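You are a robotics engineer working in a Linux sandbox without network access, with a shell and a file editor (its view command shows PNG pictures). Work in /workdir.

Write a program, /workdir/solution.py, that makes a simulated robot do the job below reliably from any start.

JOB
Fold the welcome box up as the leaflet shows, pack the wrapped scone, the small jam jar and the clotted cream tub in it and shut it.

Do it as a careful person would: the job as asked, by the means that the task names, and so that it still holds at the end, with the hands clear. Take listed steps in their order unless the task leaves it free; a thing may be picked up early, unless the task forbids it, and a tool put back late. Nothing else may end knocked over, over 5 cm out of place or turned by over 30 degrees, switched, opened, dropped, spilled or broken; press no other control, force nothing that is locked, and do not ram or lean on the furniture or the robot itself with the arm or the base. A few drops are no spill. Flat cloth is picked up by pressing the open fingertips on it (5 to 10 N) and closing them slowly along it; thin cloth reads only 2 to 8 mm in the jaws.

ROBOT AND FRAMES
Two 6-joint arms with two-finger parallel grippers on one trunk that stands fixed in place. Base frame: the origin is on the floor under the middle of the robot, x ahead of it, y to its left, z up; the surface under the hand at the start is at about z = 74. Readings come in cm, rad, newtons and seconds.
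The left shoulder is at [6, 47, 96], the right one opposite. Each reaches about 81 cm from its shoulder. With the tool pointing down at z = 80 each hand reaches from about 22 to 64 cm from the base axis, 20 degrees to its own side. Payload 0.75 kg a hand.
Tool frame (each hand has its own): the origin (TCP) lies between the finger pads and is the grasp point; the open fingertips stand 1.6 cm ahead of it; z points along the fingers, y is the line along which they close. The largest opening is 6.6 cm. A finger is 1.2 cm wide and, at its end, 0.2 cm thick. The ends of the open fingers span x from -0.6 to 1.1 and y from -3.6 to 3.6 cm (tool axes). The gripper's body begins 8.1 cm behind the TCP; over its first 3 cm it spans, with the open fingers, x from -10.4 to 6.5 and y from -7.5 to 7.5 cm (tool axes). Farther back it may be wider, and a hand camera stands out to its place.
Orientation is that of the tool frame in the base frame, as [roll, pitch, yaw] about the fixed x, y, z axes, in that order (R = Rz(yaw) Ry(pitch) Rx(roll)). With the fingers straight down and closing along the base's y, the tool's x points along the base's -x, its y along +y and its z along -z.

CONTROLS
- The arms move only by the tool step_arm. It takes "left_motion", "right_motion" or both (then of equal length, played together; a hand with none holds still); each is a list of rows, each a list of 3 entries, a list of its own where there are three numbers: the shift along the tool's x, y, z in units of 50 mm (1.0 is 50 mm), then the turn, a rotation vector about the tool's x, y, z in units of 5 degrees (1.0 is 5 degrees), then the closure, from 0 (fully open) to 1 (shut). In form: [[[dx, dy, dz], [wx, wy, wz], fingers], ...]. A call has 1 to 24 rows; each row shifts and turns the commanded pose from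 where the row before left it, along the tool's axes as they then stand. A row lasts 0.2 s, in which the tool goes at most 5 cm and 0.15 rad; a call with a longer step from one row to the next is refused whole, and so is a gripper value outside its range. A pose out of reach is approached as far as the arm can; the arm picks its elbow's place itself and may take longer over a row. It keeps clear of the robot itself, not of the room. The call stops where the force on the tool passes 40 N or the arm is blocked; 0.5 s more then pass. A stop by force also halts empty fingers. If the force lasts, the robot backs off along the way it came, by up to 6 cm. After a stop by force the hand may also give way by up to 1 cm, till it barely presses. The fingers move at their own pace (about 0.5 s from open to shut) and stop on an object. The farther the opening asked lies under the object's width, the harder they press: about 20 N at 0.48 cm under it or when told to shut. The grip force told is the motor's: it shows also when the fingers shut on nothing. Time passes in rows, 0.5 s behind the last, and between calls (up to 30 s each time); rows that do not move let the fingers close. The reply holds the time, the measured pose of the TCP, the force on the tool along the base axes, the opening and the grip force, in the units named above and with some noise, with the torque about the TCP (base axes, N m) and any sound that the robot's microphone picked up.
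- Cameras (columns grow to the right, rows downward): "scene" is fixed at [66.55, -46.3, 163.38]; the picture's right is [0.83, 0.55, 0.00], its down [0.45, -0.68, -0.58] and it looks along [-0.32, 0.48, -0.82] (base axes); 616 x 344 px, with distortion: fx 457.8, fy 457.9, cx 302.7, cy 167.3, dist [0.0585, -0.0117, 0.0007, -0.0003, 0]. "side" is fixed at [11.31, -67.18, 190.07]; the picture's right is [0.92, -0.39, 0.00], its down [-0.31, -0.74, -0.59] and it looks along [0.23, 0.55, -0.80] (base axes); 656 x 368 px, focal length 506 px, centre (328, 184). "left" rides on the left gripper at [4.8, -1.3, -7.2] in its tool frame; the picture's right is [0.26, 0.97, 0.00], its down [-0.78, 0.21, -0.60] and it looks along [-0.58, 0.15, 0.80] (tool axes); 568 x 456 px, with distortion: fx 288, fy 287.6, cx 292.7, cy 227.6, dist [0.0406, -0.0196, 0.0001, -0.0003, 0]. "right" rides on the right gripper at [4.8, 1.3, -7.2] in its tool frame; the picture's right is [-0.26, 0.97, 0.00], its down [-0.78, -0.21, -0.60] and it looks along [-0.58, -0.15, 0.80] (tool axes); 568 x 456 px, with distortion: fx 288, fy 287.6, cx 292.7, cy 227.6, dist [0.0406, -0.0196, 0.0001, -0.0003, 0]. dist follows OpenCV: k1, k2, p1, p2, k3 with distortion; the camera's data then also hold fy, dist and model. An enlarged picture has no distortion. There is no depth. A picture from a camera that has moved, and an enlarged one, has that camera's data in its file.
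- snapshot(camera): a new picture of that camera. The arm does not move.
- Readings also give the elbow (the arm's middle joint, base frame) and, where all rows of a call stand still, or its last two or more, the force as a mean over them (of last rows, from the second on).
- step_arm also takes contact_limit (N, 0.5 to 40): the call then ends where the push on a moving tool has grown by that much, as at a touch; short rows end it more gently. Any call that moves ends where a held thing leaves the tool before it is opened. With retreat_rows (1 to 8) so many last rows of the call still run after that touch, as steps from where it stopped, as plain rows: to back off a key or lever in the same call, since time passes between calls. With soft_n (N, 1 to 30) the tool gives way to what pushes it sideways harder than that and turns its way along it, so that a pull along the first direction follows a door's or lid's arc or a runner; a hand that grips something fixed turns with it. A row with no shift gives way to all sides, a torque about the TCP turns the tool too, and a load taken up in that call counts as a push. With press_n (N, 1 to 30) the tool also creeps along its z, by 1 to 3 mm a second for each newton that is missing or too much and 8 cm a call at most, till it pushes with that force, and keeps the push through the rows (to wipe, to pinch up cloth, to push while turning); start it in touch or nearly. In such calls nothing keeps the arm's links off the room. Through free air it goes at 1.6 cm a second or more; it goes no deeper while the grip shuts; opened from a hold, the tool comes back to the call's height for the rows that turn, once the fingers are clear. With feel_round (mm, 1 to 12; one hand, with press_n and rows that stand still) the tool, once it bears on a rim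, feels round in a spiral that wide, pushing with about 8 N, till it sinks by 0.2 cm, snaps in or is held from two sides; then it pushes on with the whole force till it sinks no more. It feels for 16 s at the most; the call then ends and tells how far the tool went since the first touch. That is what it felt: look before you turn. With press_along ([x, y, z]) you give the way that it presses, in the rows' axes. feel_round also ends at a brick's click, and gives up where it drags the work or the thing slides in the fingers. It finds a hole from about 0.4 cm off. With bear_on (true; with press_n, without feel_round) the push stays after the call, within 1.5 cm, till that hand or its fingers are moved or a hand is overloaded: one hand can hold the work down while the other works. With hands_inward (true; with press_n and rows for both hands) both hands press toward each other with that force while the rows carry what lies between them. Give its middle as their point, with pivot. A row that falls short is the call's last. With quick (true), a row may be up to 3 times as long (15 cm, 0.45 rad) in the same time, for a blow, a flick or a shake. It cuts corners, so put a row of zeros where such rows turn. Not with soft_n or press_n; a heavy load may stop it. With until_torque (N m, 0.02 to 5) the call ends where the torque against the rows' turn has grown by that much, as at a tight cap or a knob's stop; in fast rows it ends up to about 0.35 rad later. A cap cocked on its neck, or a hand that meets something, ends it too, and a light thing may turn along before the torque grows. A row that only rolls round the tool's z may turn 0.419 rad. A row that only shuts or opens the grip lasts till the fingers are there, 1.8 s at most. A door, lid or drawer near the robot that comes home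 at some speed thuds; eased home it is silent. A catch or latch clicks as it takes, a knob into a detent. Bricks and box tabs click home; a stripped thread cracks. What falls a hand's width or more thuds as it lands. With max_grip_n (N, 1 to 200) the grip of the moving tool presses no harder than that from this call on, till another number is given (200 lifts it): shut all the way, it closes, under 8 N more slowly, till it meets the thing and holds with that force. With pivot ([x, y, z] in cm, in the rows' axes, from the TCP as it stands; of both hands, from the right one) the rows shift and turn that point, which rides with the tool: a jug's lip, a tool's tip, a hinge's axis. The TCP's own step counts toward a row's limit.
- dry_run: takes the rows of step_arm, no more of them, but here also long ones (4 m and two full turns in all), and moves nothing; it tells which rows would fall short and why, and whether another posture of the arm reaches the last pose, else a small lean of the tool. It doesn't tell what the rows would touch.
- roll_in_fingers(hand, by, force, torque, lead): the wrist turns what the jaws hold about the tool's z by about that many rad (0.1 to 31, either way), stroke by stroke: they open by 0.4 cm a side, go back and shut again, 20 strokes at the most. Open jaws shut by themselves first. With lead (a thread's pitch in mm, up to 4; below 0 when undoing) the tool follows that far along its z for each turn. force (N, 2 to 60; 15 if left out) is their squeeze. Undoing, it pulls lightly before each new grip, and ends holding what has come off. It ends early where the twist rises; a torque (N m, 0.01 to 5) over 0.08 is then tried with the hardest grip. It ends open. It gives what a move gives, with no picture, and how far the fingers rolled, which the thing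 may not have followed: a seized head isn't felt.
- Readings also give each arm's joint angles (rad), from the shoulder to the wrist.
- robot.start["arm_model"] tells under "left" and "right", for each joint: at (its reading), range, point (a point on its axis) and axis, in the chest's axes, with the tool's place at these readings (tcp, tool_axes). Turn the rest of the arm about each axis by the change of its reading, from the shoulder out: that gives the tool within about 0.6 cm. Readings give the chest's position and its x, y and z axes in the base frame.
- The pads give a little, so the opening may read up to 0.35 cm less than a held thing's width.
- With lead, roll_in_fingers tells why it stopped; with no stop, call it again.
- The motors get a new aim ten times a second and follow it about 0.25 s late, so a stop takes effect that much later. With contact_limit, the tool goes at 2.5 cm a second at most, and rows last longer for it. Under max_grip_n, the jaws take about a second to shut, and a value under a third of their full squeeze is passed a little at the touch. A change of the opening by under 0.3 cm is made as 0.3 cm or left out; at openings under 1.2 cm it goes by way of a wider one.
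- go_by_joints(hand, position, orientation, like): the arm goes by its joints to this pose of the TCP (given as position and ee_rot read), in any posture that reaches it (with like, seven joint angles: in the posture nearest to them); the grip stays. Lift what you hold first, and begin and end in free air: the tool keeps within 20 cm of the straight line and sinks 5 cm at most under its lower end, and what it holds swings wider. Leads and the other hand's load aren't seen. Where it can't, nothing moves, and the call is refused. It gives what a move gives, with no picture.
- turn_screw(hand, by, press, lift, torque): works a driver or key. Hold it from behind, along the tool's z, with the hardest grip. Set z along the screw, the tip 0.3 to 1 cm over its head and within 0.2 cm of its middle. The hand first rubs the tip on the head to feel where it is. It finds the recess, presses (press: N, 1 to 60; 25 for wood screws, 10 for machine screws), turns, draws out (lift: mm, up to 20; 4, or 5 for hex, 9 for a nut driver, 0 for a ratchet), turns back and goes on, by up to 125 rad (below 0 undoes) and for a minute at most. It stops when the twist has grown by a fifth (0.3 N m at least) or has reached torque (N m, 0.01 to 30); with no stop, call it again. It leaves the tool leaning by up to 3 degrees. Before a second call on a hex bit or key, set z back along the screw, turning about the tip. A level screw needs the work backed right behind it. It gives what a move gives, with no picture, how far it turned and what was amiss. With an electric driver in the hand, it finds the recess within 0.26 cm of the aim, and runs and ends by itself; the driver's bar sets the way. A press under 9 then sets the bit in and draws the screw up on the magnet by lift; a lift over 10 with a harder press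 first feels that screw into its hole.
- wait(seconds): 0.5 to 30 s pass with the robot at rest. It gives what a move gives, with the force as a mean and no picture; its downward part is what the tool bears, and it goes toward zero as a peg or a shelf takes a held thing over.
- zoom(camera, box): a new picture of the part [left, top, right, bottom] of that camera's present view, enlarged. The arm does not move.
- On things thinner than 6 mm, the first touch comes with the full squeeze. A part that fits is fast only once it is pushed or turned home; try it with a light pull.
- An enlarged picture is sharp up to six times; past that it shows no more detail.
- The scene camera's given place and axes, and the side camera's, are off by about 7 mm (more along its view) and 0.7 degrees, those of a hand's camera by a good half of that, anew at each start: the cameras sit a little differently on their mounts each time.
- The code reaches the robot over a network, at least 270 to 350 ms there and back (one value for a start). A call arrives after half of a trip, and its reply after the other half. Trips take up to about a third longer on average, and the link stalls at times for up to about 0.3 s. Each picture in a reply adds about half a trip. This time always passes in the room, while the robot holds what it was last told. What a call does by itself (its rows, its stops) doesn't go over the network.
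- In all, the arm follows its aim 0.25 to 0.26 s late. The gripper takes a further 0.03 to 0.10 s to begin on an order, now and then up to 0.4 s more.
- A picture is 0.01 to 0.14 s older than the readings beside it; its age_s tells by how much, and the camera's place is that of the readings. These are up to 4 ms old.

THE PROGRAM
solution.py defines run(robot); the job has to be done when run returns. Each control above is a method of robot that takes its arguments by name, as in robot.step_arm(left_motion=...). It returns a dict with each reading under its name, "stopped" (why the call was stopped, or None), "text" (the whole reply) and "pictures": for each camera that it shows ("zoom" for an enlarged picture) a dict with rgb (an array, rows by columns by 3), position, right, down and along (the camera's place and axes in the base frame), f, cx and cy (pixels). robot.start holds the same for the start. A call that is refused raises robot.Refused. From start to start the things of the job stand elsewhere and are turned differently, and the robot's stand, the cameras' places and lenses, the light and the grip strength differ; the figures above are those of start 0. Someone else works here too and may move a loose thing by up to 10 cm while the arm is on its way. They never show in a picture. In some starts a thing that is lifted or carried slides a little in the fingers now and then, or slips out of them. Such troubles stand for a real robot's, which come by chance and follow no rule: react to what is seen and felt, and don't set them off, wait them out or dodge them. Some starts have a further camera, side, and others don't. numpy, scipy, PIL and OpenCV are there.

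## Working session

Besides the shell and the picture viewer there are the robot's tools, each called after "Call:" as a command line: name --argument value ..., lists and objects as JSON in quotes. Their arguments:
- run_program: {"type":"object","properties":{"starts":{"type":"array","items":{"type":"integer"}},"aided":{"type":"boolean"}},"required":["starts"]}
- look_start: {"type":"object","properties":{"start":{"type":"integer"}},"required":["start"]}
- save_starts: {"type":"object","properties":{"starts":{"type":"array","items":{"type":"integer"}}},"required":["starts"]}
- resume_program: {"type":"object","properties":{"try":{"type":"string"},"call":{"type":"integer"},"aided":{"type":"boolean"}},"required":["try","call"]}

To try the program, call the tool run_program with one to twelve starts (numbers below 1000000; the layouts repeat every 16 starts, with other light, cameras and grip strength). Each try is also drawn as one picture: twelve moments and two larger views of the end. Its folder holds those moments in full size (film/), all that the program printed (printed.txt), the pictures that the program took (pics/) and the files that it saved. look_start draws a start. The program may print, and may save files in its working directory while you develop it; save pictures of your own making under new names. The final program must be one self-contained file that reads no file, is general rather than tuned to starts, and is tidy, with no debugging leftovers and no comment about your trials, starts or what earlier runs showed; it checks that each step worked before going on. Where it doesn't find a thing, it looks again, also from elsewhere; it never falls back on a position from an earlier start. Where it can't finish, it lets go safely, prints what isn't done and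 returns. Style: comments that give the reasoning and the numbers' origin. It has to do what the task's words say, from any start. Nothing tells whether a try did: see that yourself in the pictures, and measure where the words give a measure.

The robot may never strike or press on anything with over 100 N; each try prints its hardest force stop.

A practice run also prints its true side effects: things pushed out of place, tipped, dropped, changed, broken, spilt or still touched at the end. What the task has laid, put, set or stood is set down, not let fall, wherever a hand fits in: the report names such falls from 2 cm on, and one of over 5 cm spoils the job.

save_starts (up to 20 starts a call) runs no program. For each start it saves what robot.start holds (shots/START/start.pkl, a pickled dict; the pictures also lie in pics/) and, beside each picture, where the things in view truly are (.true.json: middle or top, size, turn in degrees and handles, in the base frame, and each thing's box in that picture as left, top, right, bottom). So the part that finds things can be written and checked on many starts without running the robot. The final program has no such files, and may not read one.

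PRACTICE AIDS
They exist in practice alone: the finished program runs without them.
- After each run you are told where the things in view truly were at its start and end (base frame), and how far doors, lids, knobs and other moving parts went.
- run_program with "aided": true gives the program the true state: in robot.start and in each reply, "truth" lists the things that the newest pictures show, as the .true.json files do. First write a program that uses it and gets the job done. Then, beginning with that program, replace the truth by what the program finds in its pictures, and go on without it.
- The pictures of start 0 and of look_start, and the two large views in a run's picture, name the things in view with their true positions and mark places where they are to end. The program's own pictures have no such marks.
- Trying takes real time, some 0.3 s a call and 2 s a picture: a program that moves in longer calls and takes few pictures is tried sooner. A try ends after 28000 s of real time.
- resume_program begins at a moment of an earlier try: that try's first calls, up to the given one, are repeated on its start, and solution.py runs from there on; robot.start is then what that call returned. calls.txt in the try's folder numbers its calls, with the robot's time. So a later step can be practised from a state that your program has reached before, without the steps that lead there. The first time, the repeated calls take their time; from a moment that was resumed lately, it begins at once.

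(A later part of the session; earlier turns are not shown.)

```bash
cd /workdir; wc -l src/*.py; ls runs | tail -12
```

```text
  110 src/p1_geom.py
  278 src/p2_arm.py
   97 src/p3_box.py
  339 src/p4_eyes.py
   41 src/p4b_items.py
  196 src/p5_look.py
  633 src/p6_job.py
  100 src/p7_plan.py
 1794 total
085_start10
086_start10
087_start10
088_start0
089_start10
089_start11
089_start12
089_start13
089_start3
089_start6
089_start8
089_start9
```

```bash
cd /workdir; cat src/p4b_items.py src/p5_look.py
```

```text
# ---------------------------------------------------------------- seeing the food

# Each thing's round label: its radius and its height; and the opening of fingers that hold the thing.
FOOD = {"scone": (1.45, 3.1, 5.47), "jar": (1.75, 3.2, 3.98), "tub": (2.5, 2.6, 4.94)}


def ramp(value, zero, one):
    return np.clip((value - zero) / (one - zero), 0, 1).astype(np.float32)


def spot(picture, name, near, reach, floor=0.0):
    """Looks for a thing within so many cm of a place. Gives a score up to 1, and where it stands.
    The picture is laid out flat at the height of the label, which then is a disc of known size."""
    radius, height, _ = FOOD[name]
    cell = 0.15
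    span = np.arange(-reach - 4, reach + 4, cell)
    grid = np.stack(np.meshgrid(near[0] + span, near[1] + span, [TABLE + floor + height], indexing="ij"), -1)[:, :, 0]
    red, green, blue = np.moveaxis(sample(picture.rgb, picture.project(grid)) + 1, -1, 0)

    def share(mask, inner, outer):
        distance = np.hypot(*np.mgrid[-28:29, -28:29]) * cell
        ring = np.float32((distance >= inner) & (distance < outer))
        return cv2.filter2D(mask, -1, ring / ring.sum())

    pale = ramp(green / red, 0.76, 0.82) * ramp(green, 70, 100)
    yellow = ramp(blue / green, 0.76, 0.68)
    label = pale * yellow if name == "tub" else pale * (1 - yellow)
    around = share(label, radius + 0.1, radius + 0.45)
    label = cv2.morphologyEx(label, cv2.MORPH_CLOSE, cv2.getStructuringElement(cv2.MORPH_ELLIPSE, (7, 7)))
    score = share(label, 0, radius) - around
    # The white labels are told apart by what is round them: golden crust, or red jam.
    if name == "scone":
        score *= ramp(share(red * ramp(blue / red, 0.55, 0.45), 1.8, 2.7) / share(red, 0, radius), 0.40, 0.54)
    if name == "jar":
        score *= ramp(share(ramp(green / red, 0.5, 0.38) * ramp(red, 25, 40), 1.8, 3.5), 0.0, 0.008)
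    score[np.linalg.norm(grid[..., :2] - near, axis=2) > reach] = 0
    best = np.unravel_index(score.argmax(), score.shape)
    weights = label * (np.linalg.norm(grid - grid[best], axis=2) < radius + 0.4) + 1e-9
    return score[best], np.tensordot(weights, grid[..., :2], 2) / weights.sum()


# ---------------------------------------------------------------- looking

X, Y = np.eye(3)[:2]


def corner(axes):
    """How far the lower corner of a fingertip, 1 cm wide, lies under its middle."""
    return UP * 0.5 * abs(axes[2, 0])


def leaning(arm, away, lean_x=0.0):
    """Fingers closing across the box, the hand leant toward its own arm's side, out of the other's way."""
    return tool_axes(90 * arm.side, lean_x, away * arm.side)


def distances(points, others):
    """How far each point is from the nearest of the others, seen from above."""
    others = np.array([other[:2] for other in others]).reshape(-1, 2)
    return np.linalg.norm(np.array(points)[:, None, :2] - others, axis=2).min(1, initial=np.inf)


def viewpoint(arm, other, axes, points, clear, nearness):
    """Where the open hand, turned like this and so many cm over the table, sees these points
    best. Gives the view's worth and the waypoint, which is None if there is no such place."""
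    hull, (balls, radii) = HULL @ axes.T, other.balls(other.q)
    places = np.mgrid[22:48:2.0, -36:40:2.0, 0:15:3.0].reshape(3, -1).T + UP * (TABLE + clear - hull[:, 2].min())
    places = places[(places[:, 0] + hull[:, 0].min() > NEAR_X) & (places[:, 0] + hull[:, 0].max() < FAR_X)
                    & (np.linalg.norm(places - 20 * axes[:, 2] - arm.chain.points[1], axis=1) < 57)]
    gaps = np.linalg.norm(places[:, None, None] + (HAND[:, :3] @ axes.T)[:, None] - balls, axis=3) - HAND[:, 3:] - radii
    places, (eye, camera) = places[np.all(gaps > 4, (1, 2))], arm.mount
    sight = (points - places[:, None]) @ axes - eye
    local, passing = sight @ camera, eye + sight * (TIP[2] - eye[2]) / np.maximum(sight[..., 2:], 0.1)
    # A point has to lie well inside the picture, and over the fingertips or between them.
    seen = ((np.abs(local[..., 0]) < 0.85 * local[..., 2]) & (np.abs(local[..., 1]) < 0.65 * local[..., 2])
            & ((passing[..., 0] > 1.8) | (np.abs(passing[..., 1]) < 2.6)))
    worth = np.sum(seen / np.maximum(np.linalg.norm(sight, axis=2), 22) ** nearness, 1)
    for k in np.argsort(-worth)[:8]:
        way = Way(places[k], axes, OPEN)
        q = arm.posture(way)
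        if seen[k].mean() > 0.15 and q is not None and arm.gap(q, other) > 3:
            return worth[k], way
    return 0, None


class Scout:
    """Moves the hands about and finds out where things are."""

    def __init__(self, robot):
        self.rig = Rig(robot)
        self.left, self.right = self.rig.arms
        self.box = Box(38, 15, 0)
        self.food = dict.fromkeys(FOOD)           # where the things stand
        self.packed = set()
        self.bare = np.zeros(MAP.shape[:2], bool)  # where the table's wood was seen

    def other(self, arm):
        return self.right if arm is self.left else self.left

    def headroom(self):
        return max(9.0, outline_points(self.box)[:, 2].max() - TABLE + 3.5)

    def bring(self, goals):
        """Takes the hands to their waypoints, over everything that stands on the table."""
        def raised(arm, way):
            way = way.moved(UP * max(0, TABLE + self.headroom() + extent(way.p, way.R)[1]))
            out = arm.stretch(way)
            return way.moved(-unit(out * (1, 1, 0)) * max(0, np.linalg.norm(out) - REACH))

        self.rig.play({arm: arm.line([raised(arm, arm.way())]) for arm in goals if raised(arm, arm.way()).p[2] > arm.way().p[2] + 0.5})
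        self.rig.swing({arm: raised(arm, way) for arm, way in goals.items()})
        self.rig.play({arm: arm.line([way], 2.0) for arm, way in goals.items() if np.any(raised(arm, way).p != way.p)})

    def put_aside(self, *arms):
        ways = {arm: Box(0, 0, 0).way((36, 32 * arm.side, 25), leaning(arm, 10), OPEN) for arm in arms}
        self.bring({arm: way for arm, way in ways.items() if np.linalg.norm(way.p - arm.way().p) > 1})

    def release(self, arm, by=2.0):
        way = arm.way()
        self.rig.move(arm, way.moved(0), way.moved(UP * by))

    def tip_of(self, arm, finger):
        p, R = arm.pose()
        return self.box.local(p + R @ (TIP + (0, finger * self.rig.opening(arm) / 2, 0)))

    def views_of_blank(self, arm, box):
        """Views from postures like those of the job: heading, and lean forward and to the arm's side."""
        self.put_aside(self.other(arm))
        views = []
        for heading, lean_x, away in ((-90, 0, 20), (-90, 25, 0), (0, 0, -15), (0, -25, 0), (0, 0, 0), (0, 20, 10), (0, 0, 40),
                                      (45, -20, 20), (90, 0, 25), (90, 0, 50), (180, 0, 30)):
            axes = tool_axes(heading * arm.side, lean_x, away * arm.side)
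            _, way = viewpoint(arm, self.other(arm), axes, outline_points(box)[::6], 7, 0.5)
            if way is None:
                continue
            with suppress(Stopped):
                self.rig.swing({arm: way})
            picture = self.rig.picture(arm)
            seen, _ = search_box(picture, box, 5, 10)
            covariance = locate_camera(picture, seen)
            if covariance is not None:
                views.append((arm, arm.read.copy(), (seen.local(picture.p), seen.axes.T @ picture.R), covariance))
        return views

    def survey(self):
        """The readings are degrees off. The flat blank, whose outline is known, serves to calibrate them."""
        for _ in range(3):
            box, _ = search_box(self.rig.picture(), self.box, 22, 44)
            views = [self.views_of_blank(arm, box) for arm in self.rig.arms]
            say(self, 'views %s' % list(map(len, views)))
            if min(map(len, views)) >= 4:
                self.box, misfits = calibrate(sum(views, []), box)
                say(self, 'misfits %s' % np.round(misfits, 1))
                # If the blank was moved meanwhile, the views contradict each other.
                if np.mean(misfits < 3) > 0.8:
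                    return
            self.put_aside(*self.rig.arms)
        raise Trouble("the flat box was not found")

    def feel_fingers(self, arm):
        """Pictures tell the fingers' reach to some millimetres only; a touch tells it to a fraction of one."""
        def tips(height, newtons=0):
            return self.box.touch(np.array([-2, -2, BOARD + height]), UP, axes, 0.0, 0, newtons)

        axes = leaning(arm, 25)
        self.put_aside(self.other(arm))
        self.bring({arm: tips(2)})
        self.rig.move(arm, tips(0), tips(0, 6), speed=0.5)
        arm.longer += (self.tip_of(arm, 0) - corner(axes) - BOARD)[2] / -axes[2, 2]
        self.release(arm)

    def scan(self, arm):
        picture = self.rig.picture(arm)
        self.bare |= sample(picture.kind, picture.project(MAP)) < -0.5
        return picture

    def view(self, arm, points, higher=0):
        """A picture of these points from the best place that the arm can reach."""
        _, way = max((viewpoint(arm, self.other(arm), tool_axes(0, lean_x, away * arm.side), points, self.headroom() + 1 + higher, 1.0)
                      for lean_x, away in ((0, 25), (-20, 20), (20, 25), (0, 45))), key=lambda view: view[0])
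        with suppress(Stopped):
            self.bring({arm: way} if way else {})
        return self.scan(arm)

    def look(self, *arms, outcomes=({},), near=(0, 0)):
        """Updates the box from these arms' cameras, looking most at a place on it. outcomes are
        the folds that the last step may have left, the likeliest first."""
        guesses = [self.box.but(**folds) for folds in (*outcomes, {})]
        # The wall's top is too narrow to be told from the inner wall.
        worked = [name for name in outcomes[-1] if name != "top"]
        wanted = CARRIES[:, np.isin(list(PANELS), worked)].any(1)[EDGE_PANEL]
        for higher in (0, 5, 10):
            points = outline_points(guesses[0])
            points = np.vstack([points[distances(points, [guesses[0].point((*near, 0))]) < 16][::5], points[wanted][::2]])
            pictures = []
            for arm in arms:
                if len(arms) > 1:
                    self.put_aside(self.other(arm))
                pictures.append(self.view(arm, points, higher))
            # Somebody may have moved the box, so it is also searched for.
            box, share = track(pictures, guesses + [search_box(pictures[0], guess, 13, 16)[0] for guess in guesses], worked)
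            note(self, pictures, box, share, worked)
            if share > 0.45:
                self.box = box
                # Food that shows on the way is noted too, for it may have been moved. Look-alikes score about 0.5.
                for picture, name in product(pictures, FOOD):
                    score, at = spot(picture, name, (42, -5), 22)
                    if score > 0.8 and name not in self.packed:
                        self.food[name] = at
                return
            scene = self.rig.picture()
            guesses = [search_box(scene, guess, 20, 30)[0] for guess in guesses]
        raise Trouble("the box was lost from sight")

    def find_food(self):
        """Looks over the table, and into the box, for what is not packed yet."""
        best = {name: (0, None) for name in FOOD if name not in self.packed}
        views = [(self.right, (38, -22)), (self.right, (56, -18)), (self.right, (50, 0)), (self.left, (52, 2)), (self.left, (32, 0)), (self.right, (48, -38))]
        if self.box.folds["front"] == 90:
            views.insert(0, (self.right, self.box.origin[:2]))
        for arm, middle in views:
            self.put_aside(self.other(arm))
            picture = self.view(arm, np.mgrid[-10:11:4, -14:15:4, 0:1].reshape(3, -1).T + (*middle, TABLE), 4)
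            best = {name: max(best[name], spot(picture, name, middle, 26), key=lambda found: found[0]) for name in best}
            say(self, 'food %s' % {k: (round(float(s), 2), None if a is None else a.round(1).tolist()) for k, (s, a) in best.items()})
            # The second view also shows the table where things are put by.
            if middle[0] > 50 and all(score > 0.7 for score, _ in best.values()):
                break
        scene = self.rig.picture() if any(score < 0.5 for score, _ in best.values()) else None
        for name, (score, at) in best.items():
            if score < 0.5:
                score, at = spot(scene, name, (45, -10), 35)
            if score < 0.3:
                raise Trouble(f"the {name} was not found")
            self.food[name] = at
```

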